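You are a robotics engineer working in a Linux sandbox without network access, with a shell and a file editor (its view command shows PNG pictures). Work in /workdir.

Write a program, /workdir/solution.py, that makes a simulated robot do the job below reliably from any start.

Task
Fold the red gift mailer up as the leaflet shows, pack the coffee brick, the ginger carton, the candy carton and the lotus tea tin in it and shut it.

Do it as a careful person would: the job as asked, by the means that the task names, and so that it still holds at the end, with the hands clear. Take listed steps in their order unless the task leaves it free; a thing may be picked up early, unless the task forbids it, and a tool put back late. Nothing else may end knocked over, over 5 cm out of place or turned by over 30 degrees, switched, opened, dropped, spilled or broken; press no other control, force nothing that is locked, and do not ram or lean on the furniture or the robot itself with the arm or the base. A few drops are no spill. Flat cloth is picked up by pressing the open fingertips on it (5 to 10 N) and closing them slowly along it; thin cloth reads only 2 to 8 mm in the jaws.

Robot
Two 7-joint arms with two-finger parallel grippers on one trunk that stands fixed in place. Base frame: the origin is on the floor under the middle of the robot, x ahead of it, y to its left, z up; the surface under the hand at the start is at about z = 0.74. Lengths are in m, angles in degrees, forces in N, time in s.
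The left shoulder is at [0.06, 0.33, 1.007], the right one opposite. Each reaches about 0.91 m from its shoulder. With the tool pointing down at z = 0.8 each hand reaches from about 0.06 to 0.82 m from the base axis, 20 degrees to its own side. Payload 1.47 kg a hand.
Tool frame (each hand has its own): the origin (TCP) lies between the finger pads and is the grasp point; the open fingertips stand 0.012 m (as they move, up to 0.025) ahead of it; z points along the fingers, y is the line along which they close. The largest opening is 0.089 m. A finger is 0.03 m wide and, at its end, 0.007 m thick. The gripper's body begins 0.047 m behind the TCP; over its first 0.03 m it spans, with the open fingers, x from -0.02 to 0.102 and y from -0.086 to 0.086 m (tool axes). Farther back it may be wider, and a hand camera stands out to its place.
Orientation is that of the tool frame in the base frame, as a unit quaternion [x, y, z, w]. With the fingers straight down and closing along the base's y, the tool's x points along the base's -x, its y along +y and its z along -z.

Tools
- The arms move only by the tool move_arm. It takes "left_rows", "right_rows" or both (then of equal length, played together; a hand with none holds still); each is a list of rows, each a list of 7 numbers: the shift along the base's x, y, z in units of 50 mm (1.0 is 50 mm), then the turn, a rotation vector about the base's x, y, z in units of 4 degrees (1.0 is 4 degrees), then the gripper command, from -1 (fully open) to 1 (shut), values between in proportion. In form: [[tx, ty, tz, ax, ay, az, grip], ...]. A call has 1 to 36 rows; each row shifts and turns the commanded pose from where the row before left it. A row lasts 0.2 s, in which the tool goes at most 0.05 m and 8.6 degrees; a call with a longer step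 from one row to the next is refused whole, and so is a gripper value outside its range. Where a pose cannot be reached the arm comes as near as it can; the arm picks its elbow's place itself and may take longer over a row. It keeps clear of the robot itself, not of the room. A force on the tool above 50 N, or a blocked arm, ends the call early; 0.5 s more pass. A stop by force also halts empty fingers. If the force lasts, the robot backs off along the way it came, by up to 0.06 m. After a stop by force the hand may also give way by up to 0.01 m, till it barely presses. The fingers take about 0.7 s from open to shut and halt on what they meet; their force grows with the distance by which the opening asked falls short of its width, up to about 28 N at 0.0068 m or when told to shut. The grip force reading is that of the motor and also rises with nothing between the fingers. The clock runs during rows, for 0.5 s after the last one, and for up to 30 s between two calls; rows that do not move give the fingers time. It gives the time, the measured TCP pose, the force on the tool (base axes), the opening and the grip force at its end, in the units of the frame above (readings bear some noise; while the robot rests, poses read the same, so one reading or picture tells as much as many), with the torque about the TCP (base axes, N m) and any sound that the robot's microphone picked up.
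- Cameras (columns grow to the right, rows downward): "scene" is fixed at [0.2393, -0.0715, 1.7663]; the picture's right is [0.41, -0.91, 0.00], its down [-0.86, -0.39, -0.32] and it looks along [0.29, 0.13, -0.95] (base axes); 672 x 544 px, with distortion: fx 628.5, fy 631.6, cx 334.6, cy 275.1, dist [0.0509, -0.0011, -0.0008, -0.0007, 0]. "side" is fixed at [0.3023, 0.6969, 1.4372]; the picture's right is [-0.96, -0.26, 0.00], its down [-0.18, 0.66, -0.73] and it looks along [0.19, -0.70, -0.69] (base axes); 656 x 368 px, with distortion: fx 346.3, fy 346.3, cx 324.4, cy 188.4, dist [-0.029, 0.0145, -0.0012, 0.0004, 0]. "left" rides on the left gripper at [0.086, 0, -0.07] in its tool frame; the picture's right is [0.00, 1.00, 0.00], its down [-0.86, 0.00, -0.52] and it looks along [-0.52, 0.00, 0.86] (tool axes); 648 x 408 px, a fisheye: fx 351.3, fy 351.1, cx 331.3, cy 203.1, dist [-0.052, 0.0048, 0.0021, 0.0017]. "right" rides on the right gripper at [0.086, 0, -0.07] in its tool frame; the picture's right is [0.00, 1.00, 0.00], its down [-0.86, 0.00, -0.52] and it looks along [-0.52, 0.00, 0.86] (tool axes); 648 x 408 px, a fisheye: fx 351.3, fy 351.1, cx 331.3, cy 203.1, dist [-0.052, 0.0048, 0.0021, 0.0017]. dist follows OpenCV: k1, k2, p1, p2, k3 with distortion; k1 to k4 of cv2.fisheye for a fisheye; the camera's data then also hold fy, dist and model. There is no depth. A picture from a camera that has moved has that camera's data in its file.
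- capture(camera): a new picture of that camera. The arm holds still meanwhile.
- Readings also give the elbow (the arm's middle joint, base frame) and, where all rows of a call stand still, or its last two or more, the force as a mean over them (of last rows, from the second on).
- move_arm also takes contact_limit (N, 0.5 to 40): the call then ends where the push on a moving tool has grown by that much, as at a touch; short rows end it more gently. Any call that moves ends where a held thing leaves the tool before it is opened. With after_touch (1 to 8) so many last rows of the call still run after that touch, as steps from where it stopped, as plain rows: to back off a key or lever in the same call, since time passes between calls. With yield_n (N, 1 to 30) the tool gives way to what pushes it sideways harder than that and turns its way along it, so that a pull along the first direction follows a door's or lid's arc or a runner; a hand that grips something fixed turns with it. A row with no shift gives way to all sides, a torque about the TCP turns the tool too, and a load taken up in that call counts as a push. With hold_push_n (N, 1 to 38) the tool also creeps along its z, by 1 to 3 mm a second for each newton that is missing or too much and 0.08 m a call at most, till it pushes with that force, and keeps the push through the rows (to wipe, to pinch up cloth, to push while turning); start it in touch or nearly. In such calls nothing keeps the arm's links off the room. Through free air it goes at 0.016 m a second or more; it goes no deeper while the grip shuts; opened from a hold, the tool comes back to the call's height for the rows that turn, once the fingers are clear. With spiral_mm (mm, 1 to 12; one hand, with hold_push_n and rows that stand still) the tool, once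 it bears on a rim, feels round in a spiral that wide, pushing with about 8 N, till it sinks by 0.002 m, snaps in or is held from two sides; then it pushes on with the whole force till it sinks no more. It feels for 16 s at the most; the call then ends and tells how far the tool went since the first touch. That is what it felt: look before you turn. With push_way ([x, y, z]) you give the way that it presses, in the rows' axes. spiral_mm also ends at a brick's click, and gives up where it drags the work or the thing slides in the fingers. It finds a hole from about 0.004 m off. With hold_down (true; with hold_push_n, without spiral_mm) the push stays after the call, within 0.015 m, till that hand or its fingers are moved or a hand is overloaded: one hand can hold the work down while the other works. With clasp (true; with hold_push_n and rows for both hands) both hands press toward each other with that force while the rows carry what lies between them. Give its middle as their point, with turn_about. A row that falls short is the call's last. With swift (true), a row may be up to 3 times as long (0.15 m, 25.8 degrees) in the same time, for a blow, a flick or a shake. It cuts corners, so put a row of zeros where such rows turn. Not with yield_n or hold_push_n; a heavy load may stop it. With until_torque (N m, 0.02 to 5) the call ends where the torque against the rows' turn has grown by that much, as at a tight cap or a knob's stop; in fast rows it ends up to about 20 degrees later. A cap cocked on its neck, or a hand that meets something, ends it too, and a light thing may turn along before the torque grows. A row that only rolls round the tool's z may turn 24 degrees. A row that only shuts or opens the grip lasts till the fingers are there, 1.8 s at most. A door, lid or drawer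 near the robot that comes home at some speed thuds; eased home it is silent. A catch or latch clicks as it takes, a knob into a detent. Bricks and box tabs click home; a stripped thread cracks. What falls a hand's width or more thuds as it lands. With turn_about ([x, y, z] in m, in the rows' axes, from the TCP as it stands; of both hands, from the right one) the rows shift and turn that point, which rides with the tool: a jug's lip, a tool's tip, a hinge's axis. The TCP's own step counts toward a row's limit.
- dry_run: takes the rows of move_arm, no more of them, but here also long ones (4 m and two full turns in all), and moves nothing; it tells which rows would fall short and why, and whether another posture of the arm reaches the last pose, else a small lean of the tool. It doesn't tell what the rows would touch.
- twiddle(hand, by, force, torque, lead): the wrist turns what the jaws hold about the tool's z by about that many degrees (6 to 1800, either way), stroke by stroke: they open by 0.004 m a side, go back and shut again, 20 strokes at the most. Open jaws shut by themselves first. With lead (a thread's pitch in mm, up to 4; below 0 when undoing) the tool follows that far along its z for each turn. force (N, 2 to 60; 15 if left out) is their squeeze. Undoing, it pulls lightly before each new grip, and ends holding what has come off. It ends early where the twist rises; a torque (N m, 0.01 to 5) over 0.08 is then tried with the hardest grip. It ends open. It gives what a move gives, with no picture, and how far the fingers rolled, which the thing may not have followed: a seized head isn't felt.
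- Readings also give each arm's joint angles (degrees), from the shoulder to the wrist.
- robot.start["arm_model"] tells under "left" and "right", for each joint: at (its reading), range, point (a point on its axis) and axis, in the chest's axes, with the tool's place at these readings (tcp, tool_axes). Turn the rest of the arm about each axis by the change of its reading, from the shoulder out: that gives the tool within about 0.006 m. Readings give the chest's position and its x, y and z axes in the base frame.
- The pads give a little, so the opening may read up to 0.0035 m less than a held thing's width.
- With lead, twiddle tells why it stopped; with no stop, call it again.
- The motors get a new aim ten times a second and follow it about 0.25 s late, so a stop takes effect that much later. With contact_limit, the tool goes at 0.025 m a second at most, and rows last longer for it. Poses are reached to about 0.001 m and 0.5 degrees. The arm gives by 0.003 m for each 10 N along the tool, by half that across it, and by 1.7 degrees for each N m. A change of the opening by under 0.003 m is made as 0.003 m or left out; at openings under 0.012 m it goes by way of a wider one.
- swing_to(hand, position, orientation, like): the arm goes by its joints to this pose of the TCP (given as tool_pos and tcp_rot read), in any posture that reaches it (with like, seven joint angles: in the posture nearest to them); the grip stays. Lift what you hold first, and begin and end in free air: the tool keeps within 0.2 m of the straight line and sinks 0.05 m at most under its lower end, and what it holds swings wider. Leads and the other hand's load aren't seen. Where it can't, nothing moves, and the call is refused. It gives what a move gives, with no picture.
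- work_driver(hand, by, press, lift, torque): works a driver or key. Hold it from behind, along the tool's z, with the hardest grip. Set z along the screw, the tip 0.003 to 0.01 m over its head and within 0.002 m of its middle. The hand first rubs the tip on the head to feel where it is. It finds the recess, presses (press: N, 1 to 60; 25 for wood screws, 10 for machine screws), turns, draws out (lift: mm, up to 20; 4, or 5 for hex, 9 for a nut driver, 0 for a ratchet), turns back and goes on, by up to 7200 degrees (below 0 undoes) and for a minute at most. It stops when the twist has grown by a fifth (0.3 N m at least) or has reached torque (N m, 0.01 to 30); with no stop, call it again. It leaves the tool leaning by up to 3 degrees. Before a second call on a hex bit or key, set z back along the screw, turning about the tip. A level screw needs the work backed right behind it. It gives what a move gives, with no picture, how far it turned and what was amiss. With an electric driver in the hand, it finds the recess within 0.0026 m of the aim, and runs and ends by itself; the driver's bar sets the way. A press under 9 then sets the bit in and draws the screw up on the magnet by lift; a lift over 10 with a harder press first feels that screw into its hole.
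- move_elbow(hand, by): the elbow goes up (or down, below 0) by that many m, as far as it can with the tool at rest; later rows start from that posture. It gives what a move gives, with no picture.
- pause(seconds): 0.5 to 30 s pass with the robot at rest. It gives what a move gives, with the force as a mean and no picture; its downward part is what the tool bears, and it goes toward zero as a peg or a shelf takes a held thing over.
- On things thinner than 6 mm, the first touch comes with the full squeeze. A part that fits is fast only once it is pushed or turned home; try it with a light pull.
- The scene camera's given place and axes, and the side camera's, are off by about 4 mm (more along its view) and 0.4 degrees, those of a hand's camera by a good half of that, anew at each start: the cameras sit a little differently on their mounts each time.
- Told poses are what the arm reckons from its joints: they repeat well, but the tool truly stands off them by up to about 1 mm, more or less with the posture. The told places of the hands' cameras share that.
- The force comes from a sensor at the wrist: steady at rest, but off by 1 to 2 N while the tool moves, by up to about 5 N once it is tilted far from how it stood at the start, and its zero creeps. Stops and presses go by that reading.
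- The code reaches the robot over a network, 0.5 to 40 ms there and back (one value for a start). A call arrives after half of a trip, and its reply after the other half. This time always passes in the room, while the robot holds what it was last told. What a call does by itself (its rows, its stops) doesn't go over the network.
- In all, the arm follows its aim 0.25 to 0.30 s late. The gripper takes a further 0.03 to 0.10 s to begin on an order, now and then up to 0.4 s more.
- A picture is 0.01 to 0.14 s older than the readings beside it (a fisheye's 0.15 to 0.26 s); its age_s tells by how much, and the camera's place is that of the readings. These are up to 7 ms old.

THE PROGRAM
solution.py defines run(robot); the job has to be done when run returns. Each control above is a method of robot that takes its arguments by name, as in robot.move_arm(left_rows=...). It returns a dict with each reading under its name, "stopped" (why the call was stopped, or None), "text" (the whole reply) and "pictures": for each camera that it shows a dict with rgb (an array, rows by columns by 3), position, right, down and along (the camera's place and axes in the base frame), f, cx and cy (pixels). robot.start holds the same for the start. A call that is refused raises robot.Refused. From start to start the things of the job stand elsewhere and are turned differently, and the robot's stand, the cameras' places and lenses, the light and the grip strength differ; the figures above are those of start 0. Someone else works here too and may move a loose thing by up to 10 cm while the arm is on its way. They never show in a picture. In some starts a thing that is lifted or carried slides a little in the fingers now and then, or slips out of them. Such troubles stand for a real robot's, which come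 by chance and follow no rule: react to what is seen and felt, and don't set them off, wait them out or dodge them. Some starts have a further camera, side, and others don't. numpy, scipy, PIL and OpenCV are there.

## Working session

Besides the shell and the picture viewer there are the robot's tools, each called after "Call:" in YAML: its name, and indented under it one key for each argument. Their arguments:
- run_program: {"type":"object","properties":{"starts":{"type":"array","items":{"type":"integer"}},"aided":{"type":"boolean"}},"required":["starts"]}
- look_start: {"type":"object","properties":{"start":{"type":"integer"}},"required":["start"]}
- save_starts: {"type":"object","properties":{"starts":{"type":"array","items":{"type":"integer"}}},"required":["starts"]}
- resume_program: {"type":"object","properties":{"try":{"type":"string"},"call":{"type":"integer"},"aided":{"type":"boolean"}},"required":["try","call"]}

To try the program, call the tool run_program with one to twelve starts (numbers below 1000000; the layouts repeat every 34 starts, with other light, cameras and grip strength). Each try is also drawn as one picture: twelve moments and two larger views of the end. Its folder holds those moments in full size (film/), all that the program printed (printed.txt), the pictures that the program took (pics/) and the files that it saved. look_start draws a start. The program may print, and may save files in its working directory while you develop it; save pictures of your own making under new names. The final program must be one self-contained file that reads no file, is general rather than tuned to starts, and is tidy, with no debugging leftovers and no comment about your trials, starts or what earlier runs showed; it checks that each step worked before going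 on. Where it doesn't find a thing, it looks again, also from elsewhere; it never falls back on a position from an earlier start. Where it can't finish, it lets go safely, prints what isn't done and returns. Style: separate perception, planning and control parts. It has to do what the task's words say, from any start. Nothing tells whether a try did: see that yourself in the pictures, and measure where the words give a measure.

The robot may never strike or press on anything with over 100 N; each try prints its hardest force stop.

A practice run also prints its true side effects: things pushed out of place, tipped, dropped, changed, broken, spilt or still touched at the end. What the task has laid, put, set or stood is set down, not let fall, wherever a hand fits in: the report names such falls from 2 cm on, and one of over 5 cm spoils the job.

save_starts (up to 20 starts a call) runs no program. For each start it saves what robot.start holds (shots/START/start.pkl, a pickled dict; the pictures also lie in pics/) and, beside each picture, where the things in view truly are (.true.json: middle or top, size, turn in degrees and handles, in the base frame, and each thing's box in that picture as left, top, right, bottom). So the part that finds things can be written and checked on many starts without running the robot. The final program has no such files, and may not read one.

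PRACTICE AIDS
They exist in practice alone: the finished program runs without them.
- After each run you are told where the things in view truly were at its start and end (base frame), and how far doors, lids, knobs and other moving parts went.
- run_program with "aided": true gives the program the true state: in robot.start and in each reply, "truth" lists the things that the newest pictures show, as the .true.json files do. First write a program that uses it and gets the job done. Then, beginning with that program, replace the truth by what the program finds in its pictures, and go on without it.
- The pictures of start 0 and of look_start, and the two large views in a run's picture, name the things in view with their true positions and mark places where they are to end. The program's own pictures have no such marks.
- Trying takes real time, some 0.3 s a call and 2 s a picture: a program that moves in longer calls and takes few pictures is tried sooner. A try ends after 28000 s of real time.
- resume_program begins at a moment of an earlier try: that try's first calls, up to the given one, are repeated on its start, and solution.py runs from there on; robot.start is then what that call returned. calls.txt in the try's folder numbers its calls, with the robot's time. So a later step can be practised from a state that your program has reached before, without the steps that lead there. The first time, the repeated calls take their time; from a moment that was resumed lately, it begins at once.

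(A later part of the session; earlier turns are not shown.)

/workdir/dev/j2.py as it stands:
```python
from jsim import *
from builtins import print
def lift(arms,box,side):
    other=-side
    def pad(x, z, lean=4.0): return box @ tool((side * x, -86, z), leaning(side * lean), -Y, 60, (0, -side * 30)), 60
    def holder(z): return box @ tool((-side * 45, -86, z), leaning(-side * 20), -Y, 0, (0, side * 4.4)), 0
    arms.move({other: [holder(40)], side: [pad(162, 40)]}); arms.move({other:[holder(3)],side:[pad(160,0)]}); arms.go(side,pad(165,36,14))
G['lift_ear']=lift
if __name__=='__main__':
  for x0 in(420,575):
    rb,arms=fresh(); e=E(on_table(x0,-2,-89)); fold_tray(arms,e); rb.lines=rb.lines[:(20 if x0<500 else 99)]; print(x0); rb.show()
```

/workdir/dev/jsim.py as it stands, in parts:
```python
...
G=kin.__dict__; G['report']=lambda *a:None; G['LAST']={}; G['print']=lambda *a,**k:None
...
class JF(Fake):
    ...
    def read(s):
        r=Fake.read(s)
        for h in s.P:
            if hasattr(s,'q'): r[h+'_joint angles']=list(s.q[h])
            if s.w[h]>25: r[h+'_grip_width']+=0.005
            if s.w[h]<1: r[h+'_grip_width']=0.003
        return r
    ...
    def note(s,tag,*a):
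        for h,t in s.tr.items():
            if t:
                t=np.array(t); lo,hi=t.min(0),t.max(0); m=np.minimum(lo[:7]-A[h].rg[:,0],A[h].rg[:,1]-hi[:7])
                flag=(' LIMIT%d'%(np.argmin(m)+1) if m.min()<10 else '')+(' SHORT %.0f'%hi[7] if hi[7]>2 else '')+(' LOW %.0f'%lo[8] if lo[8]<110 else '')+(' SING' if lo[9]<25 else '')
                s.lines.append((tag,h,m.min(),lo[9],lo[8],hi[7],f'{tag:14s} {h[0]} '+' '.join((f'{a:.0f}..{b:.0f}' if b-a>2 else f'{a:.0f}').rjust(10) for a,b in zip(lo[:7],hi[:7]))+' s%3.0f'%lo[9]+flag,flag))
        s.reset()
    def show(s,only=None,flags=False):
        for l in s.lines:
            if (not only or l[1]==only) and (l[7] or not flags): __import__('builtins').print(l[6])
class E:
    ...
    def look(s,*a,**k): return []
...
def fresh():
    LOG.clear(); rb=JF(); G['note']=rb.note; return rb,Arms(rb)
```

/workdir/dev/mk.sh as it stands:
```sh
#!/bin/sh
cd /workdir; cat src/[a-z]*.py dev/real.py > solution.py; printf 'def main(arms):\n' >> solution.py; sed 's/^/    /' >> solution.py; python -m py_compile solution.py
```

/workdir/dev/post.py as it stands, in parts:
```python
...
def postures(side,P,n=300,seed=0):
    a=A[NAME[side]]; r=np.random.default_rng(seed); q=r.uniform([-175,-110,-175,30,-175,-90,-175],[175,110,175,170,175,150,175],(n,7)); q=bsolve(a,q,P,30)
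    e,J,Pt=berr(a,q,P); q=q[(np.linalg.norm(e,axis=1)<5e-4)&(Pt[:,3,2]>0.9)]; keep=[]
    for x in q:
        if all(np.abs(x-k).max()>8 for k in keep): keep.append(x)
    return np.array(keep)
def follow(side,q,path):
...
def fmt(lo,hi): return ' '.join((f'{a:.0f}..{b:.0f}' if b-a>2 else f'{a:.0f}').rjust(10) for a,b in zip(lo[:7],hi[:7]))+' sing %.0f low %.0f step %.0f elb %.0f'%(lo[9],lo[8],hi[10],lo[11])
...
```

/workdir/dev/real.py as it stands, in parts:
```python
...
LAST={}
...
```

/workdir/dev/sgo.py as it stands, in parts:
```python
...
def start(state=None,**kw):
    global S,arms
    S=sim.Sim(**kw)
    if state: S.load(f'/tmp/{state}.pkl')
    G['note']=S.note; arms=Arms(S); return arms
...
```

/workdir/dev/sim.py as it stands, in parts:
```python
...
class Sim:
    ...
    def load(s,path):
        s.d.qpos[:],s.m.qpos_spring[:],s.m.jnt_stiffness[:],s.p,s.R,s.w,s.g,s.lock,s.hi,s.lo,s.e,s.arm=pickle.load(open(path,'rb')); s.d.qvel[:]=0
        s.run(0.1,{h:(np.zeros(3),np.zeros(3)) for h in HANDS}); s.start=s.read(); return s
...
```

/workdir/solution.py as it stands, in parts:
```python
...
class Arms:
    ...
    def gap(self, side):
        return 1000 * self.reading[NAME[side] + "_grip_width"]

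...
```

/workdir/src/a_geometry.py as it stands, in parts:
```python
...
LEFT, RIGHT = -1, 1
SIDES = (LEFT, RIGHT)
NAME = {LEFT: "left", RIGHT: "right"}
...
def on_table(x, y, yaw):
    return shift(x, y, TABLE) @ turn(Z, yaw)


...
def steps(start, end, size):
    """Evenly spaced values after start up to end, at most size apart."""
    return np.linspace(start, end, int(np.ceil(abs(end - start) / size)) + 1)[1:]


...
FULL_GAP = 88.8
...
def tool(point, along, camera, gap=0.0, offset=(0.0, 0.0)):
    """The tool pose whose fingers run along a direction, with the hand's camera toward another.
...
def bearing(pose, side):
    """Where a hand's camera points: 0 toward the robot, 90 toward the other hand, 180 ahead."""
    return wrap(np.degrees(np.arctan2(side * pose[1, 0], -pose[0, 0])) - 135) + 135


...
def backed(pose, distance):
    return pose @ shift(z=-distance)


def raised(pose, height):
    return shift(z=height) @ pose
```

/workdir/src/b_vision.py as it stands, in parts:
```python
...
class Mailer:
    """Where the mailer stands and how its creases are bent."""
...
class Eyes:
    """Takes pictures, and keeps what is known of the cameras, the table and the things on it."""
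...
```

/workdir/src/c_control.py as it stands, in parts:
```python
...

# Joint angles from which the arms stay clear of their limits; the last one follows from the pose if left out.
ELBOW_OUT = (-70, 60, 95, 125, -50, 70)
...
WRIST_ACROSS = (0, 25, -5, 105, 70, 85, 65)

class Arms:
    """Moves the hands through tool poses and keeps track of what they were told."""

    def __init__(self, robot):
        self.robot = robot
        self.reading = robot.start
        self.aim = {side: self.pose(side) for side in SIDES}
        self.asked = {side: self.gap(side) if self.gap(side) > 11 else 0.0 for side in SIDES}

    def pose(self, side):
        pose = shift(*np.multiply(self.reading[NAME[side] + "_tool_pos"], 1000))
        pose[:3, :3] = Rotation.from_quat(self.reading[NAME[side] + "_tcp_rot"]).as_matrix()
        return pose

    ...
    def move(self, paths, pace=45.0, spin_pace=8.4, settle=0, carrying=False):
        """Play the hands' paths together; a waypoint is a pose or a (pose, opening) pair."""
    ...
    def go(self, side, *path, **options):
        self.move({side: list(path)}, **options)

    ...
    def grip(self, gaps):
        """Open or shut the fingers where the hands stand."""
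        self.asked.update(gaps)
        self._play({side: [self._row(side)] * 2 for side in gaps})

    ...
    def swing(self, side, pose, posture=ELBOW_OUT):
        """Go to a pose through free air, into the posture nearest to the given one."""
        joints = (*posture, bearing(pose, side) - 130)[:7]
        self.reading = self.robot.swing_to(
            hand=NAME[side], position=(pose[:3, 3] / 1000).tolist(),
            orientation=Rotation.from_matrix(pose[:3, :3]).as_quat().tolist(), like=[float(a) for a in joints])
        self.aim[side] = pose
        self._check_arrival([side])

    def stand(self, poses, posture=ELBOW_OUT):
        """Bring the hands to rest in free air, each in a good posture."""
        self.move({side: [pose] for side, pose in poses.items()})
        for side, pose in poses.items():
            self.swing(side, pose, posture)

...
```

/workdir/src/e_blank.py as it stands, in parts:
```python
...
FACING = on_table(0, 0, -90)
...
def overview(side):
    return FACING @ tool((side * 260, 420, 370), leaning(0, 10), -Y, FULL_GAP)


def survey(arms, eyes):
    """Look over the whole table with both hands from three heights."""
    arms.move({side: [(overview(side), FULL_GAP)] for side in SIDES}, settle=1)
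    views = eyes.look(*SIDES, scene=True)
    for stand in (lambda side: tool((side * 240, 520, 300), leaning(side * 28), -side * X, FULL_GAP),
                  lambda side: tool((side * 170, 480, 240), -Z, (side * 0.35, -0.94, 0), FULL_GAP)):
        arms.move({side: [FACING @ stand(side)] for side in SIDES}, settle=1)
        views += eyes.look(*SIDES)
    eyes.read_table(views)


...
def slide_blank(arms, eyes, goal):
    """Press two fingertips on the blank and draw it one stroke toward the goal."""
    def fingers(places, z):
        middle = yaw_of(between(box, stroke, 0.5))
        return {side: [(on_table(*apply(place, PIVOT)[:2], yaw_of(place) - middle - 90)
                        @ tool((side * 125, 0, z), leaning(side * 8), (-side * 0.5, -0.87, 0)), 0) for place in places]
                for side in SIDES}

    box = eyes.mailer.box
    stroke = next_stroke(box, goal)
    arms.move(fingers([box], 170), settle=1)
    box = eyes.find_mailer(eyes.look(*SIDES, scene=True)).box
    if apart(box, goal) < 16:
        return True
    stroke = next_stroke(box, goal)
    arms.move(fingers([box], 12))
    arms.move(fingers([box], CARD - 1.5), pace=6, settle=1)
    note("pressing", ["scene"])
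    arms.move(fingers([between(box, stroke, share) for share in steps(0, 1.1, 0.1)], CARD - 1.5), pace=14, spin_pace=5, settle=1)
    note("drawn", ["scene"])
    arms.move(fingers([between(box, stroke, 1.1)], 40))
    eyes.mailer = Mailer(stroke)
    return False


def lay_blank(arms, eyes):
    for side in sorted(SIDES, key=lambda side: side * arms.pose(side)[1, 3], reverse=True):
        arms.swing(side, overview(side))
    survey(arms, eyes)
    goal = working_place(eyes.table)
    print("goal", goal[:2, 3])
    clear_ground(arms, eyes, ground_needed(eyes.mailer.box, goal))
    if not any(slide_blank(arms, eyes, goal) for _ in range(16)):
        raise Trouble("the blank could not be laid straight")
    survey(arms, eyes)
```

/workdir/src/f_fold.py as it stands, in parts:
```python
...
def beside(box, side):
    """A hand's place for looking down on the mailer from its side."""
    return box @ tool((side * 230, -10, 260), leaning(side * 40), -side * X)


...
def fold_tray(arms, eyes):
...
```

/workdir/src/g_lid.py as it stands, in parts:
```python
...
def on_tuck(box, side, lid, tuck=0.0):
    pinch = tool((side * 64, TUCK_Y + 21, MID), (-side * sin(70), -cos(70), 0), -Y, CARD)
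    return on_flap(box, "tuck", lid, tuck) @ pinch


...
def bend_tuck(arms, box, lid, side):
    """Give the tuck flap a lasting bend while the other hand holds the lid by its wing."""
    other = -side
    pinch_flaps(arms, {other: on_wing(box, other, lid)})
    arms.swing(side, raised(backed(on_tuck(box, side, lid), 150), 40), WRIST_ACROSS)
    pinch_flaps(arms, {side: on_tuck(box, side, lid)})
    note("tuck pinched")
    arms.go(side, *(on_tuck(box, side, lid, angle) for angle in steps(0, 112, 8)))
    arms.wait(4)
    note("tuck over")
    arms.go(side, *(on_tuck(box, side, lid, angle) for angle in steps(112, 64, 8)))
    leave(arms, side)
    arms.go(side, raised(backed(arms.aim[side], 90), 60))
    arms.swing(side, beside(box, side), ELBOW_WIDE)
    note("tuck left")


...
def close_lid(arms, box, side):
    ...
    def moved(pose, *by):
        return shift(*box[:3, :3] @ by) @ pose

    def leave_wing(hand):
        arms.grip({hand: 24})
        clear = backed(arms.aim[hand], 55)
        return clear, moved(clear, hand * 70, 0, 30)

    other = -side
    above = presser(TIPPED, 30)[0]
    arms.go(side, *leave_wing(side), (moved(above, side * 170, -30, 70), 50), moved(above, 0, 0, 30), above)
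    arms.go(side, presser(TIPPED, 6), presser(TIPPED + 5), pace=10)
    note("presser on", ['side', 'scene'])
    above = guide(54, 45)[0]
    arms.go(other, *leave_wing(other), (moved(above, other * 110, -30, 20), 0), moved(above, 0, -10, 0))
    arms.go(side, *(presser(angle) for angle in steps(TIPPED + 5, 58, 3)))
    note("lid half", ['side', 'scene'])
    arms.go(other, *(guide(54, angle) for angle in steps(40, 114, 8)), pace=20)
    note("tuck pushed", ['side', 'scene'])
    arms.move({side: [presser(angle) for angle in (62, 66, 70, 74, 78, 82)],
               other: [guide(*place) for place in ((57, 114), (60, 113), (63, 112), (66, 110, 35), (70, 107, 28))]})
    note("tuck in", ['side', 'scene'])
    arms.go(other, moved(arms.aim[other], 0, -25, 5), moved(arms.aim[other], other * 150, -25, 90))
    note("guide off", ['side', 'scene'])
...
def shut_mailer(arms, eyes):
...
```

```bash
cd /workdir && python - <<'EOF'
import pickle,numpy as np
for s in range(0,36):
    S=pickle.load(open(f'shots/{s}/start.pkl','rb'))
    print(s,*(np.round(np.array(S[h+'_tool_pos'])*1e3).astype(int).tolist()+np.round(S[h+'_joint angles']).astype(int).tolist() for h in('left','right')),np.round(S['chest position'],3).tolist(),np.round(S['arm_model']['left']['point'][0],3).tolist())
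EOF
```

```text
0 [411, 212, 1063, 37, -22, -15, 122, -6, 79, -156] [418, -199, 1026, 80, -31, -48, 125, -24, 78, -138] [0.0, 0.0, 1.007] [0.06, 0.33, 0.0]
1 [440, 141, 1025, 40, -11, -13, 118, -2, 72, -152] [480, -335, 973, 80, -34, -69, 124, -33, 72, -154] [0.0, 0.0, 1.007] [0.06, 0.33, 0.0]
2 [444, 275, 1007, 56, -24, -41, 127, -16, 72, -158] [386, -68, 1069, 37, -12, 2, 113, 0, 79, -141] [-0.0, 0.0, 1.007] [0.06, 0.33, 0.0]
3 [459, 61, 1019, 29, 1, 5, 108, 0, 72, -146] [475, -347, 988, 76, -34, -66, 124, -32, 75, -156] [0.0, 0.0, 1.007] [0.06, 0.33, 0.0]
4 [445, 127, 1033, 41, -9, -12, 115, -2, 73, -150] [517, -322, 974, 91, -26, -80, 117, -27, 70, -158] [-0.0, -0.0, 1.007] [0.06, 0.33, 0.0]
5 [451, 104, 1012, 28, -5, 2, 115, 0, 70, -150] [371, -275, 1082, 73, -47, -40, 125, -28, 94, -139] [-0.0, -0.0, 1.007] [0.06, 0.33, 0.0]
6 [568, 204, 988, 128, -37, -95, 100, -38, 79, -140] [410, -214, 1021, 78, -35, -48, 128, -26, 78, -138] [0.0, 0.0, 1.007] [0.06, 0.33, 0.0]
7 [439, 148, 1023, 40, -12, -13, 120, -3, 72, -152] [442, -138, 1046, 56, -11, -26, 114, -5, 76, -149] [-0.0, 0.0, 1.007] [0.06, 0.33, 0.0]
8 [444, 130, 1011, 45, -9, -17, 119, -3, 70, -150] [408, -284, 1040, 83, -51, -51, 126, -37, 91, -136] [0.0, -0.0, 1.007] [0.06, 0.33, 0.0]
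9 [433, 161, 1048, 40, -14, -14, 118, -3, 76, -153] [420, -195, 1026, 80, -30, -49, 125, -23, 78, -139] [-0.0, 0.0, 1.007] [0.06, 0.33, 0.0]
10 [428, 174, 1024, 39, -16, -14, 123, -4, 72, -154] [439, -146, 1005, 83, -18, -52, 121, -15, 70, -142] [0.0, -0.0, 1.007] [0.06, 0.33, 0.0]
11 [456, 80, 998, 28, -1, 4, 113, 0, 68, -148] [470, -395, 1021, -60, -18, 45, 120, 13, 73, 160] [0.0, 0.0, 1.007] [0.06, 0.33, 0.0]
12 [457, 72, 1009, 29, -1, 4, 111, 0, 70, -147] [444, -260, 1029, 91, -46, -59, 121, -38, 87, -136] [-0.0, 0.0, 1.007] [0.06, 0.33, 0.0]
13 [462, 276, 1057, 69, -25, -51, 116, -19, 81, -155] [435, -157, 1014, 83, -21, -51, 122, -17, 73, -141] [0.0, -0.0, 1.007] [0.06, 0.33, 0.0]
14 [454, 88, 1010, 28, -3, 4, 113, 0, 70, -149] [503, -431, 1020, -54, -6, 40, 113, 4, 71, 164] [-0.0, 0.0, 1.007] [0.06, 0.33, 0.0]
15 [431, 168, 1034, 40, -15, -14, 121, -4, 74, -153] [436, -157, 1000, 83, -20, -52, 124, -17, 70, -141] [-0.0, 0.0, 1.007] [0.06, 0.33, 0.0]
16 [391, 247, 1083, 60, -34, -33, 122, -18, 87, -148] [383, -84, 1061, 46, -14, -7, 116, -2, 78, -141] [0.0, 0.0, 1.007] [0.06, 0.33, 0.0]
17 [434, 161, 1039, 40, -14, -14, 119, -3, 74, -153] [410, -213, 1058, 79, -34, -46, 122, -24, 84, -139] [0.0, -0.0, 1.007] [0.06, 0.33, 0.0]
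18 [494, 203, 988, 106, -30, -77, 116, -31, 74, -139] [437, -153, 1054, 86, -22, -52, 115, -17, 79, -140] [0.0, 0.0, 1.007] [0.06, 0.33, 0.0]
19 [485, 282, 995, 78, -23, -63, 121, -21, 71, -156] [429, -174, 1019, 82, -25, -50, 123, -20, 75, -140] [0.0, 0.0, 1.007] [0.06, 0.33, 0.0]
20 [537, 317, 1006, 102, -40, -80, 108, -40, 82, -148] [418, -198, 1014, 80, -31, -49, 127, -24, 76, -139] [0.0, -0.0, 1.007] [0.06, 0.33, 0.0]
21 [403, 538, 1070, -30, -15, -1, 116, 0, 80, 149] [382, -260, 1077, 74, -44, -41, 124, -27, 92, -139] [-0.0, 0.0, 1.007] [0.06, 0.33, 0.0]
22 [485, 98, 1055, 20, 1, 9, 101, 0, 78, -151] [430, -391, 998, -58, -27, 41, 131, 19, 71, 154] [-0.0, -0.0, 1.007] [0.06, 0.33, 0.0]
23 [460, 59, 1001, 29, 1, 5, 110, 0, 69, -146] [430, -359, 1018, -55, -29, 42, 128, 20, 75, 158] [0.0, 0.0, 1.007] [0.06, 0.33, 0.0]
24 [442, 138, 994, 40, -9, -12, 122, -2, 67, -152] [439, -148, 1052, 83, -19, -50, 115, -14, 78, -142] [-0.0, -0.0, 1.007] [0.06, 0.33, 0.0]
25 [456, 289, 1015, 75, -31, -56, 123, -26, 77, -151] [429, -174, 1072, 84, -26, -49, 115, -19, 83, -140] [0.0, 0.0, 1.007] [0.06, 0.33, 0.0]
26 [468, 217, 1005, 79, -20, -56, 121, -17, 71, -150] [425, -182, 1080, 83, -27, -48, 114, -20, 85, -140] [-0.0, 0.0, 1.007] [0.06, 0.33, 0.0]
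27 [453, 97, 1054, 28, -4, 3, 108, 0, 77, -150] [444, -331, 1036, 64, -33, -51, 123, -25, 80, -157] [0.0, 0.0, 1.007] [0.06, 0.33, 0.0]
28 [410, 215, 1075, 84, -37, -48, 119, -27, 88, -136] [454, -91, 990, 25, -2, 6, 116, 0, 66, -149] [-0.0, -0.0, 1.007] [0.06, 0.33, 0.0]
29 [488, 272, 1026, 76, -20, -60, 116, -18, 75, -157] [431, -168, 1021, 83, -24, -50, 122, -19, 74, -140] [-0.0, 0.0, 1.007] [0.06, 0.33, 0.0]
30 [414, 206, 1082, 54, -23, -27, 118, -10, 83, -151] [444, -129, 981, 41, -7, -13, 123, -2, 65, -151] [0.0, -0.0, 1.007] [0.06, 0.33, 0.0]
31 [442, 301, 1009, 26, -19, -19, 128, -7, 70, -170] [435, -160, 1030, 83, -22, -50, 119, -17, 76, -141] [0.0, 0.0, 1.007] [0.06, 0.33, 0.0]
32 [622, 227, 977, -29, 27, 50, 90, -21, 73, -156] [382, -261, 1082, 74, -44, -41, 123, -27, 92, -139] [0.0, -0.0, 1.007] [0.06, 0.33, 0.0]
33 [434, 160, 1003, 39, -13, -14, 124, -3, 68, -153] [451, -222, 1078, 99, -41, -59, 111, -34, 92, -134] [-0.0, -0.0, 1.007] [0.06, 0.33, 0.0]
34 [427, 179, 1016, 39, -16, -15, 125, -4, 71, -154] [427, -180, 1013, 82, -26, -50, 125, -21, 74, -139] [0.0, -0.0, 1.007] [0.06, 0.33, 0.0]
35 [437, 152, 1015, 40, -12, -13, 121, -3, 70, -152] [374, -272, 1082, 73, -46, -40, 124, -28, 94, -139] [-0.0, 0.0, 1.007] [0.06, 0.33, 0.0]
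```

```bash
cd /workdir && cat > dev/j9.py <<'EOF'
from post import *
box=on_table(495,0,-90); side=RIGHT
def on(t): return on_tuck(box,side,-11,t)
for cam in (Y,(0.7,0.7,0)):
  outside=box @ tool((side*330, 20, 260), -Z, cam)
  path=[outside,raised(backed(on(0),150),20),backed(on(0),65),*map(on,np.r_[0,steps(0,112,8),steps(112,64,8)]),backed(on(64),65),raised(backed(on(64),150),30),outside]
  q=postures(side,outside); q=q[(q[:,5]>0)&(q[:,1]>-20)&(np.abs(q[:,0])<100)]; q=q[np.argsort(q[:,0])]
  sc,lo,hi,qe=follow(side,q,path)
  for i in range(len(q)): print('%4.0f'%sc[i],q[i].round().astype(int),fmt(lo[i],hi[i]),qe[i].round().astype(int))
  print()
EOF
python dev/j9.py
```

```text
  19 [-98  20 107 112 -19  75  16]  -103..-47     15..99    61..110    83..139    -19..48      2..94    -44..82 sing 40 low 161 step 9 elb 397 [-103   15  110  112  -15   74   12]
  11 [-86  37 106 110 -36  83  28]   -97..-53    30..107    72..106    83..141    -36..26      1..95    -13..90 sing 81 low 160 step 4 elb 462 [-91  30 106 111 -29  79  23]
   6 [-81  48 108 109 -45  90  35]   -97..-56    41..112    74..108    83..141    -45..11      2..97      4..98 sing 87 low 139 step 4 elb 505 [-84  41 107 110 -39  86  31]
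   0 [-74  62 113 107 -56 101  43]   -96..-58    50..118    74..113    82..140    -60..-9     4..104    15..112 sing 73 low 116 step 8 elb 530 [-80  50 109 109 -47  92  37]
   0 [-66  76 121 106 -66 114  49]   -96..-55    50..118    74..121    80..140   -76..-27     4..115    15..131 sing 68 low 116 step 10 elb 533 [-80  50 109 109 -47  92  37]
   0 [-58  88 129 105 -76 127  53]   -96..-49    50..118    74..129    78..140   -79..-27     4..127    15..140 sing 68 low 116 step 10 elb 517 [-80  50 109 109 -47  92  37]
  12 [-57  -8  54 112   7  72  -5]  -113..-40     -8..60    49..118    83..135    -10..87     32..95    -84..77 sing 24 low 161 step 6 elb 299 [-113   10  118  112  -10   73    8]
  30 [-47  -6  45 112   5  72  -4]   -77..-34    -12..43     41..66    82..134      3..97     46..96    -84..74 sing 59 low 161 step 6 elb 275 [-72 -12  66 112  12  73  -9]
  37 [-31  -5  30 112   3  72  -2]   -48..-24     -6..32     27..40    82..134     3..104     56..98    -82..71 sing 93 low 161 step 6 elb 312 [-41  -6  39 112   4  72  -3]
 -16 [ -27  110  161  105 -107  161   52]   -96..-19    50..118    74..174    76..140  -107..-27     4..162    15..140 sing 68 low 116 step 13 elb 417 [-80  50 109 109 -47  92  37]
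  37 [-22  -5  21 112   2  72  -1]   -36..-17     -5..29     18..29    82..134     2..106     60..99    -81..70 sing 96 low 161 step 6 elb 318 [-29  -5  28 112   2  72  -2]
  38 [-13  -5  13 112   1  72  -1]   -26..-10     -5..28      9..20    81..134     1..108    62..101    -80..69 sing 97 low 161 step 5 elb 323 [-19  -5  18 112   2  72  -1]
 -42 [ -11  114  175  109 -135  173   35]   -96..-11    50..118    74..175    76..140  -135..-27     4..173    15..140 sing 68 low 116 step 22 elb 383 [-80  50 109 109 -47  92  37]
  38 [  6  -5  -5 112   0  72   0]      -7..6     -5..28     -11..0    81..134    -0..112    67..104    -78..66 sing 96 low 161 step 5 elb 317 [  2  -5  -1 112   0  72   0]
  38 [ 18  -5 -17 112  -1  72   1]      2..18     -5..29   -23..-12    80..134    -1..114    70..107    -76..65 sing 93 low 161 step 5 elb 298 [ 14  -5 -13 112  -1  72   1]
 -40 [  26  110 -162  105  108  162  -51]     26..81    71..110  -162..-73    77..139   106..174   123..165    -52..72 sing 99 low 161 step 5 elb 50 [  27  110 -161  105  106  161  -52]
 -39 [  42  103 -146  104   91  147  -55]     31..80    67..108  -157..-73    76..139    91..173   122..162    -55..70 sing 98 low 161 step 5 elb 53 [  31  108 -157  105  103  158  -53]
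  25 [ 47  -6 -45 112  -5  72   4]     18..47     -6..34   -50..-35    79..134    -5..121    72..115    -72..63 sing 83 low 161 step 5 elb 246 [ 41  -6 -39 112  -4  72   3]
  14 [ 69 -11 -64 112 -10  73   8]     24..71    -11..39   -74..-46    78..134   -10..125    72..120    -69..63 sing 41 low 161 step 9 elb 211 [ 57  -8 -54 112  -7  72   5]
 -27 [  69   71 -118  106   63  109  -47]     33..76     54..83  -125..-70    76..137    62..155   109..139    -51..64 sing 93 low 161 step 4 elb 88 [  62   83 -125  105   71  121  -51]
 -23 [  78   54 -110  108   49   94  -38]     31..78     37..63  -114..-64    77..136    49..141    94..131    -57..62 sing 87 low 161 step 4 elb 102 [  74   63 -114  107   56  102  -43]
  13 [ 79 -17 -71 112 -17  74  14]    75..134    -97..-9  -121..-69    83..138    -17..53      3..94    -51..81 sing 26 low 161 step 13 elb 373 [ 75 -14 -69 112 -14  74  11]
 -13 [  84   41 -107  110   39   86  -31]     29..84     23..49  -109..-58    77..135    39..134    86..126    -63..62 sing 60 low 161 step 5 elb 131 [  81   49 -109  109   46   91  -36]

  13 [-98  20 108 112 -19  75  61]  -108..-51    13..105    70..113    93..141    -19..30      1..83    -19..88 sing 46 low 161 step 7 elb 387 [-108   13  113  112  -12   73   55]
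   3 [-85  40 107 110 -38  85  75]   -97..-57    32..115    74..108    93..140     -48..4      3..87    10..103 sing 85 low 130 step 5 elb 473 [-89  32 106 111 -31  80  70]
   0 [-79  53 110 108 -49  94  83]   -96..-58    37..118    74..110    92..140   -63..-12      4..94    15..115 sing 70 low 116 step 9 elb 492 [-86  37 106 110 -36  83  73]
  15 [-74 -13  68 112  13  73  35]  -114..-49   -13..103    67..118    93..140     -9..37      1..83    -29..85 sing 33 low 161 step 9 elb 270 [-114   10  118  112   -9   73   53]
   0 [-60  85 126 105 -73 123  97]   -96..-54    37..118    74..126    89..140   -79..-27     4..123    15..140 sing 68 low 116 step 10 elb 492 [-86  37 106 110 -36  83  73]
  30 [-54  -7  51 112   6  72  40]  -130..-41     -7..69    51..132    93..136     -5..82     25..85    -83..78 sing 60 low 161 step 6 elb 302 [-130    7  132  112   -5   72   49]
   0 [-49  97 138 104 -84 138 100]   -96..-43    37..118    74..144    87..140   -84..-27     4..138    15..140 sing 68 low 116 step 10 elb 492 [-86  37 106 110 -36  83  73]
  16 [-42  -6  40 112   4  72  42]   -86..-34    -24..42     40..74    92..134      4..98     47..87    -84..74 sing 70 low 161 step 6 elb 219 [-86 -24  74 111  24  77  26]
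  -7 [ -29  109  158  105 -104  159   98]   -96..-23    37..118    74..171    86..140  -104..-27     4..159    15..140 sing 68 low 116 step 10 elb 433 [-86  37 106 110 -36  83  73]
  37 [-26  -5  25 112   2  72  43]   -45..-22     -8..31     23..42    92..134     2..104     57..90    -81..71 sing 96 low 161 step 6 elb 307 [-44  -6  42 112   4  72  41]
 -12 [ -23  111  165  106 -112  165   95]   -96..-19    37..118    74..175    86..140  -112..-27     4..165    15..140 sing 68 low 116 step 13 elb 418 [-86  37 106 110 -36  83  73]
  37 [-12  -5  12 112   1  72  44]   -28..-11     -7..28      9..24    91..134     1..108     62..93    -80..69 sing 108 low 161 step 6 elb 320 [-25  -5  24 112   2  72  43]
  38 [ 12  -5 -11 112  -1  72  46]     -4..12     -7..27    -15..-1    90..134    -1..113     66..98    -77..66 sing 105 low 161 step 5 elb 311 [  1  -5  -1 112   0  72  45]
  38 [ 20  -5 -20 112  -2  72  46]      2..20     -7..28    -24..-9    90..134    -2..114    65..101    -76..65 sing 101 low 161 step 5 elb 298 [  9  -5  -9 112  -1  72  46]
 -41 [  23  111 -165  106  112  165   -4]     23..81    74..111  -165..-73    89..139    93..175   123..166    -31..76 sing 119 low 161 step 5 elb 48 [  40  104 -148  104   93  149  -10]
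  29 [ 44  -6 -42 112  -4  72  48]     16..44     -9..31   -47..-27    89..134    -4..119    64..107    -73..64 sing 85 low 161 step 5 elb 257 [ 28  -5 -27 112  -2  72  47]
 -39 [  46   99 -141  104   87  142  -10]     37..80    68..102  -145..-73    87..139    87..173   122..152    -32..70 sing 116 low 161 step 5 elb 52 [  42  102 -145  104   91  146  -10]
  22 [ 58  -8 -55 112  -7  72  51]     21..58    -10..33   -62..-34    89..134    -7..122    63..111    -71..63 sing 64 low 161 step 7 elb 235 [ 36  -6 -34 112  -3  72  48]
 -25 [  69   71 -118  106   63  109   -2]     36..75     52..80  -123..-69    87..137    63..152   109..132    -48..63 sing 104 low 161 step 4 elb 94 [  64   80 -123  106   69  118   -5]
  17 [ 69 -11 -64 112 -10  73  53]     24..72    -11..35   -76..-38    89..134   -10..124    62..113    -70..63 sing 38 low 161 step 10 elb 221 [ 40  -6 -38 112  -4  72  48]
 -22 [  77   56 -111  108   51   96    5]     33..77     32..63  -114..-62    87..135    51..139    96..124    -59..62 sing 78 low 161 step 5 elb 103 [  74   63 -114  107   56  102    2]
  -8 [  85   40 -106  110   38   85   15]     29..86      7..43  -109..-53    88..134    38..130    83..118    -66..62 sing 18 low 161 step 10 elb 147 [  83   43 -107  109   41   87   13]
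   9 [  90   30 -106  111   29   79   22]     26..90    -12..37  -106..-42    88..134    -4..126    61..115    -68..63 sing 44 low 161 step 6 elb 197 [ 44  -6 -42 112  -4  72  48]
```

```bash
cd /workdir && python - <<'EOF'
p='src/c_control.py'; s=open(p).read()
a=s.index('# Joint angles from'); b=s.index('class Arms')
s=s[:a]+'''# Joint angles from which an arm stays clear of its limits; the camera's bearing is added to the last one.
ELBOW_UP = (-10, 5, 10, 112, 0, 72, -180)
ELBOW_OUT = (-70, 60, 95, 125, -50, 70, -130)
ELBOW_WIDE = (-60, 88, 95, 115, -60, 80, -125)


'''+s[b:]
s=s.replace("joints = (*posture, bearing(pose, side) - 130)[:7]","joints = (*posture[:6], posture[6] + bearing(pose, side))")
open(p,'w').write(s)
p='src/g_lid.py'; s=open(p).read()
s=s.replace('''    arms.swing(side, raised(backed(on_tuck(box, side, lid), 150), 40), WRIST_ACROSS)
''','''    outside = box @ tool((side * 330, 20, 280), -Z, Y)
    arms.stand({side: outside}, ELBOW_UP)
    arms.go(side, backed(on_tuck(box, side, lid), 150))
''')
s=s.replace('''    arms.go(side, raised(backed(arms.aim[side], 90), 60))
    arms.swing(side, beside(box, side), ELBOW_WIDE)
''','''    arms.go(side, backed(arms.aim[side], 80))
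    arms.stand({side: outside})
    arms.stand({side: beside(box, side)}, ELBOW_WIDE)
''')
s=s.replace('''    arms.go(other, *leave_wing(other), (moved(above, other * 110, -30, 20), 0), moved(above, 0, -10, 0))
''','''    arms.go(other, *leave_wing(other))
    arms.stand({other: moved(above, other * 210, -10, 70)}, ELBOW_WIDE)
    arms.go(other, (moved(above, other * 110, -30, 20), 0), moved(above, 0, -10, 0))
''')
s=s.replace('''        clear = backed(arms.aim[hand], 55)
        return clear, moved(clear, hand * 70, 0, 30)
''','''        clear = backed(arms.aim[hand], 50)
        return clear, moved(clear, hand * 70, 20, 30)
''')
open(p,'w').write(s)
p='src/e_blank.py'; s=open(p).read()
s=s.replace('''        arms.swing(side, overview(side))
''','''        for posture in (ELBOW_UP, ELBOW_OUT):
            arms.swing(side, FACING @ tool((side * 300, 520, 350), -Z, -side * X), posture)
''')
s=s.replace('''    arms.move({side: [(overview(side), FULL_GAP)] for side in SIDES}, settle=1)
    views = eyes.look(*SIDES, scene=True)
''','''    arms.move({side: [(overview(side), FULL_GAP)] for side in SIDES})
    arms.stand({side: overview(side) for side in SIDES})
    views = eyes.look(*SIDES, scene=True)
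''')
open(p,'w').write(s)
EOF
cat > dev/j8.py <<'EOF'
from j2 import *
x0,t=map(float,sys.argv[1:3]); G['TRAY']=on_table(t,0,-90)
rb,arms=fresh(); e=E(on_table(x0+30,-100,-30)); e.table=None; e.read_table=lambda v:rb.note('survey'); G['working_place']=lambda t:on_table(x0,-2,-89); G['clear_ground']=lambda *a:None
lay_blank(arms,e)
fold_tray(arms,e); e.mailer=Mailer(on_table(t-11,0,-90),{'lid':-11}); shut_mailer(arms,e); rb.note('end'); rb.show(flags=len(sys.argv)>3)
EOF
python dev/j8.py 420 500 > /tmp/o.txt; head -32 /tmp/o.txt; echo; tail -32 /tmp/o.txt
```

```text
   swing l [  58  -28  -35  120  -16   83 -152] -> [ -8  -3  12  96   1  87 -87] off line 26 hand x 317..607 |y|>163 z>322
   swing l [ -8  -3  12  96   1  87 -87] -> [-71  44 111  93 -42 102 -54] off line 116 hand x 433..644 |y|>142 z>237
   swing r [  58  -28  -35  120  -16   83 -152] -> [ -8  -3  12  96   1  87 -87] off line 26 hand x 317..607 |y|>163 z>322
   swing r [ -8  -3  12  96   1  87 -87] -> [-71  44 111  93 -42 102 -54] off line 116 hand x 433..644 |y|>142 z>237
   swing l [ -61   61  126   97  -43  122 -120] -> [ -74   46  121   99  -32  112 -133] off line 4 hand x 329..519 |y|>172 z>367
   swing r [ -61   61  126   97  -43  122 -120] -> [ -74   46  121   99  -32  112 -133] off line 4 hand x 329..519 |y|>172 z>367
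survey         l    -88..-8     -3..61    12..126    93..114     -46..1    71..122  -144..-54 s 94
survey         r    -88..-8     -3..61    12..126    93..115     -46..1    71..122  -144..-54 s 94
pressing       l   -61..-33     39..47    64..105   115..124   -55..-37     42..82  -137..-84 s100
pressing       r   -75..-58     45..48    72..106   116..134   -60..-41     44..83  -138..-95 s113
drawn          l   -46..-34     44..46     65..68   125..132        -55         40   -90..-85 s118
drawn          r   -57..-47         48         70   131..133        -60         44   -94..-86 s120
pressing       l   -81..-37     22..41    62..117   132..146   -49..-33     22..56   -93..-59 s 62
pressing       r   -52..-39     46..60     70..89   106..131   -59..-44     48..75  -126..-89 s108
drawn          l   -42..-32     25..54         62   109..145   -50..-44     23..54  -132..-63 s 71
drawn          r   -50..-40     34..59         70   114..145   -63..-59     32..57  -118..-38 s 86
   swing l [ -81   39  121  100  -27  108 -138] -> [ -74   46  121   99  -32  112 -133] off line 1 hand x 331..519 |y|>173 z>367
   swing r [ -72   50  122   99  -35  114 -130] -> [ -74   46  121   99  -32  112 -133] off line 0 hand x 332..519 |y|>173 z>367
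survey         l   -88..-34     30..51    67..121    99..126   -46..-12    56..112  -144..-69 s 85
survey         r   -88..-57     33..51    85..122    99..146   -54..-12    36..114  -144..-43 s 90
   swing l [ -79   50  116  131  -44   80 -123] -> [ -67   70  117  129  -58   97 -112] off line 4 hand x 314..475 |y|>113 z>212
   swing r [ -79   50  116  131  -44   80 -123] -> [ -77   53  116  130  -47   83 -121] off line 0 hand x 317..475 |y|>113 z>212
ear lifted     l   -79..-55     48..82    82..117   120..148   -93..-44     59..97  -137..-87 s117
ear lifted     r   -79..-61     48..56    84..116   120..156   -71..-44     47..83  -137..-99 s110
ear pinched    r   -93..-79     61..70     72..89   157..161   -82..-70     31..43 -130..-114 s 76
wall up        l   -57..-42     56..81    87..107   136..149   -89..-64     61..78     -88..9 s131
wall up        r   -80..-55     71..87     71..77   111..156   -73..-23     35..80 -125..-120 s 90 LOW 94
handover       l   -41..-30     47..54    87..106   140..148   -92..-69     65..75     13..31 s112
ear flat       l   -34..-30     48..59         86   133..145   -92..-71     64..67      5..30 s117
ear flat       r   -72..-58     58..85     74..96   114..152   -72..-19     51..83 -122..-107 s119
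front over     l   -34..-17     62..83     75..85    84..129   -66..-36     69..99    -27..-0 s100
front over     r   -84..-68     58..61    86..104   144..147   -71..-56     52..66 -123..-110 s126

seated 44      l        -43         71     88..92        118   -75..-72     80..83       -106 s136
   swing l [ -83   87  122  136  -52   90 -120] -> [ -92   73  121  138  -43   79 -128] off line 2 hand x 294..453 |y|>195 z>227
   swing r [ -80   91  123  136  -55   94 -117] -> [ -92   73  121  138  -43   79 -128] off line 4 hand x 292..453 |y|>182 z>221
tray           l   -92..-43     71..87    92..122   118..138   -72..-43     79..90 -128..-106 s136
tray           r   -92..-43     73..91    93..123   117..138   -76..-43     79..94 -128..-105 s138
   swing l [-95  57 108 126 -17  64 -67] -> [-79  94 117 122 -51  85 -40] off line 19 hand x 414..532 |y|>199 z>250
   swing r [-95  57 108 126 -17  64 -67] -> [-79  94 117 122 -51  85 -40] off line 19 hand x 401..545 |y|>199 z>250
   swing r [-81  49 111 107 -45  94  36] -> [-10  -6  10 111   1  75  -1] off line 138 hand x 454..635 |y|>196 z>143
tuck pinched   l   -95..-55     57..95    98..119   100..136   -59..-17     64..85  -123..-39 s119
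tuck pinched   r    -95..-8     -6..94     6..119    83..136    -53..71    64..100   -123..66 s100
tuck over      r    -12..-8     15..26     13..16   110..133    73..109     63..79    -80..54 s129
   swing r [-15  -6  14 111   2  75  -1] -> [-80  51 112 107 -46  95  37] off line 135 hand x 454..634 |y|>196 z>146
   swing r [-79  95 118 122 -52  86 -40] -> [-79  94 117 122 -51  85 -40] off line 0 hand x 413..545 |y|>207 z>250
tuck left      r   -84..-10     -6..95     6..119   107..135   -53..109     64..95    -70..37 s113
wings pinched  r   -74..-55     92..95    98..113   100..118   -59..-52     75..83   -41..-39 s119
wings in       l   -65..-47     60..94     94..97   110..132   -94..-63     55..72    -29..88 s125
wings in       r   -65..-47     60..94     94..97   110..132   -94..-63     55..72    -29..88 s125
lid tipped     l   -50..-18     46..58     63..94   132..154  -148..-98    71..108    94..147 s 92
lid tipped     r   -50..-18     46..58     63..94   132..154  -148..-98    71..108    94..147 s 92
presser on     r   -78..-15     38..64    65..107    80..168  -147..-49    60..117    53..149 s 57
   swing l [-120   53  146  166  -70   47  -15] -> [-84  86 128 164 -90  91  -8] off line 17 hand x 160..419 |y|>107 z>181
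lid half       l  -124..-15     35..86    65..146   140..174  -150..-70    33..117   -15..149 s 52 LIMIT4
lid half       r        -21         64         79         92        -57         77         65 s106
tuck pushed    l        -31         59     92..99   137..139  -105..-99     82..86         23 s131
tuck in        l        -29         61         89        137       -107         82     24..26 s135
tuck in        r        -23         64         78     95..98   -60..-57     73..77     66..69 s109
guide off      l   -72..-28     60..72    91..120   141..160  -105..-95         83      6..28 s113
pressed        r        -23         64         77         99        -61         72         69 s113
pressed front  r   -27..-23     61..63     79..82    98..109        -61     70..74     68..75 s112
shut           r        -28         58     83..87        106   -58..-55     73..76         73 s117
end            l   -82..-75     76..98        119   122..159   -93..-54     80..88     -38..0 s117
end            r   -78..-35     59..96    91..118   112..130   -63..-53     71..87    -39..66 s122
```

```bash
cd /workdir && python - <<'EOF'
p='src/g_lid.py'; s=open(p).read()
s=s.replace("moved(clear, hand * 70, 20, 30)","moved(clear, hand * 90, 20, 30)").replace("moved(above, other * 210, -10, 70)","moved(above, other * 220, 20, 60)")
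open(p,'w').write(s)
p='src/e_blank.py'; s=open(p).read()
s=s.replace('''    arms.move(fingers([box], 170), settle=1)
''','''    arms.grip(dict.fromkeys(SIDES, 0))
    arms.stand({side: path[0][0] for side, path in fingers([box], 170).items()})
''')
open(p,'w').write(s)
EOF
cat >> dev/real.py <<'EOF'
REC=[]
_look=Eyes.look
def _rec(self,*sides,scene=False):
    V=_look(self,*sides,scene=scene)
    if RECORD:
        for v in V: REC.append(dict(cam=v.camera,pic=v.lens,hands={s:self.arms.pose(s) for s in SIDES},gaps={s:self.arms.gap(s) for s in SIDES},truth=dict(LAST),t=self.arms.reading['time']))
    return V
Eyes.look=_rec; RECORD=False
def dump(name='survey.pkl'):
    import pickle; pickle.dump(REC,open(name,'wb'))
EOF
sh dev/mk.sh <<'EOF'
global RECORD; RECORD=True
for side in sorted(SIDES, key=lambda side: side * arms.pose(side)[1, 3], reverse=True):
    for posture in (ELBOW_UP, ELBOW_OUT):
        arms.swing(side, FACING @ tool((side * 300, 520, 350), -Z, -side * X), posture)
        print(side,arms.reading['time'],np.round(arms.reading[NAME[side]+'_joint angles']))
try: survey(arms,eyes)
finally: dump()
EOF
```

```text
(no output)
```

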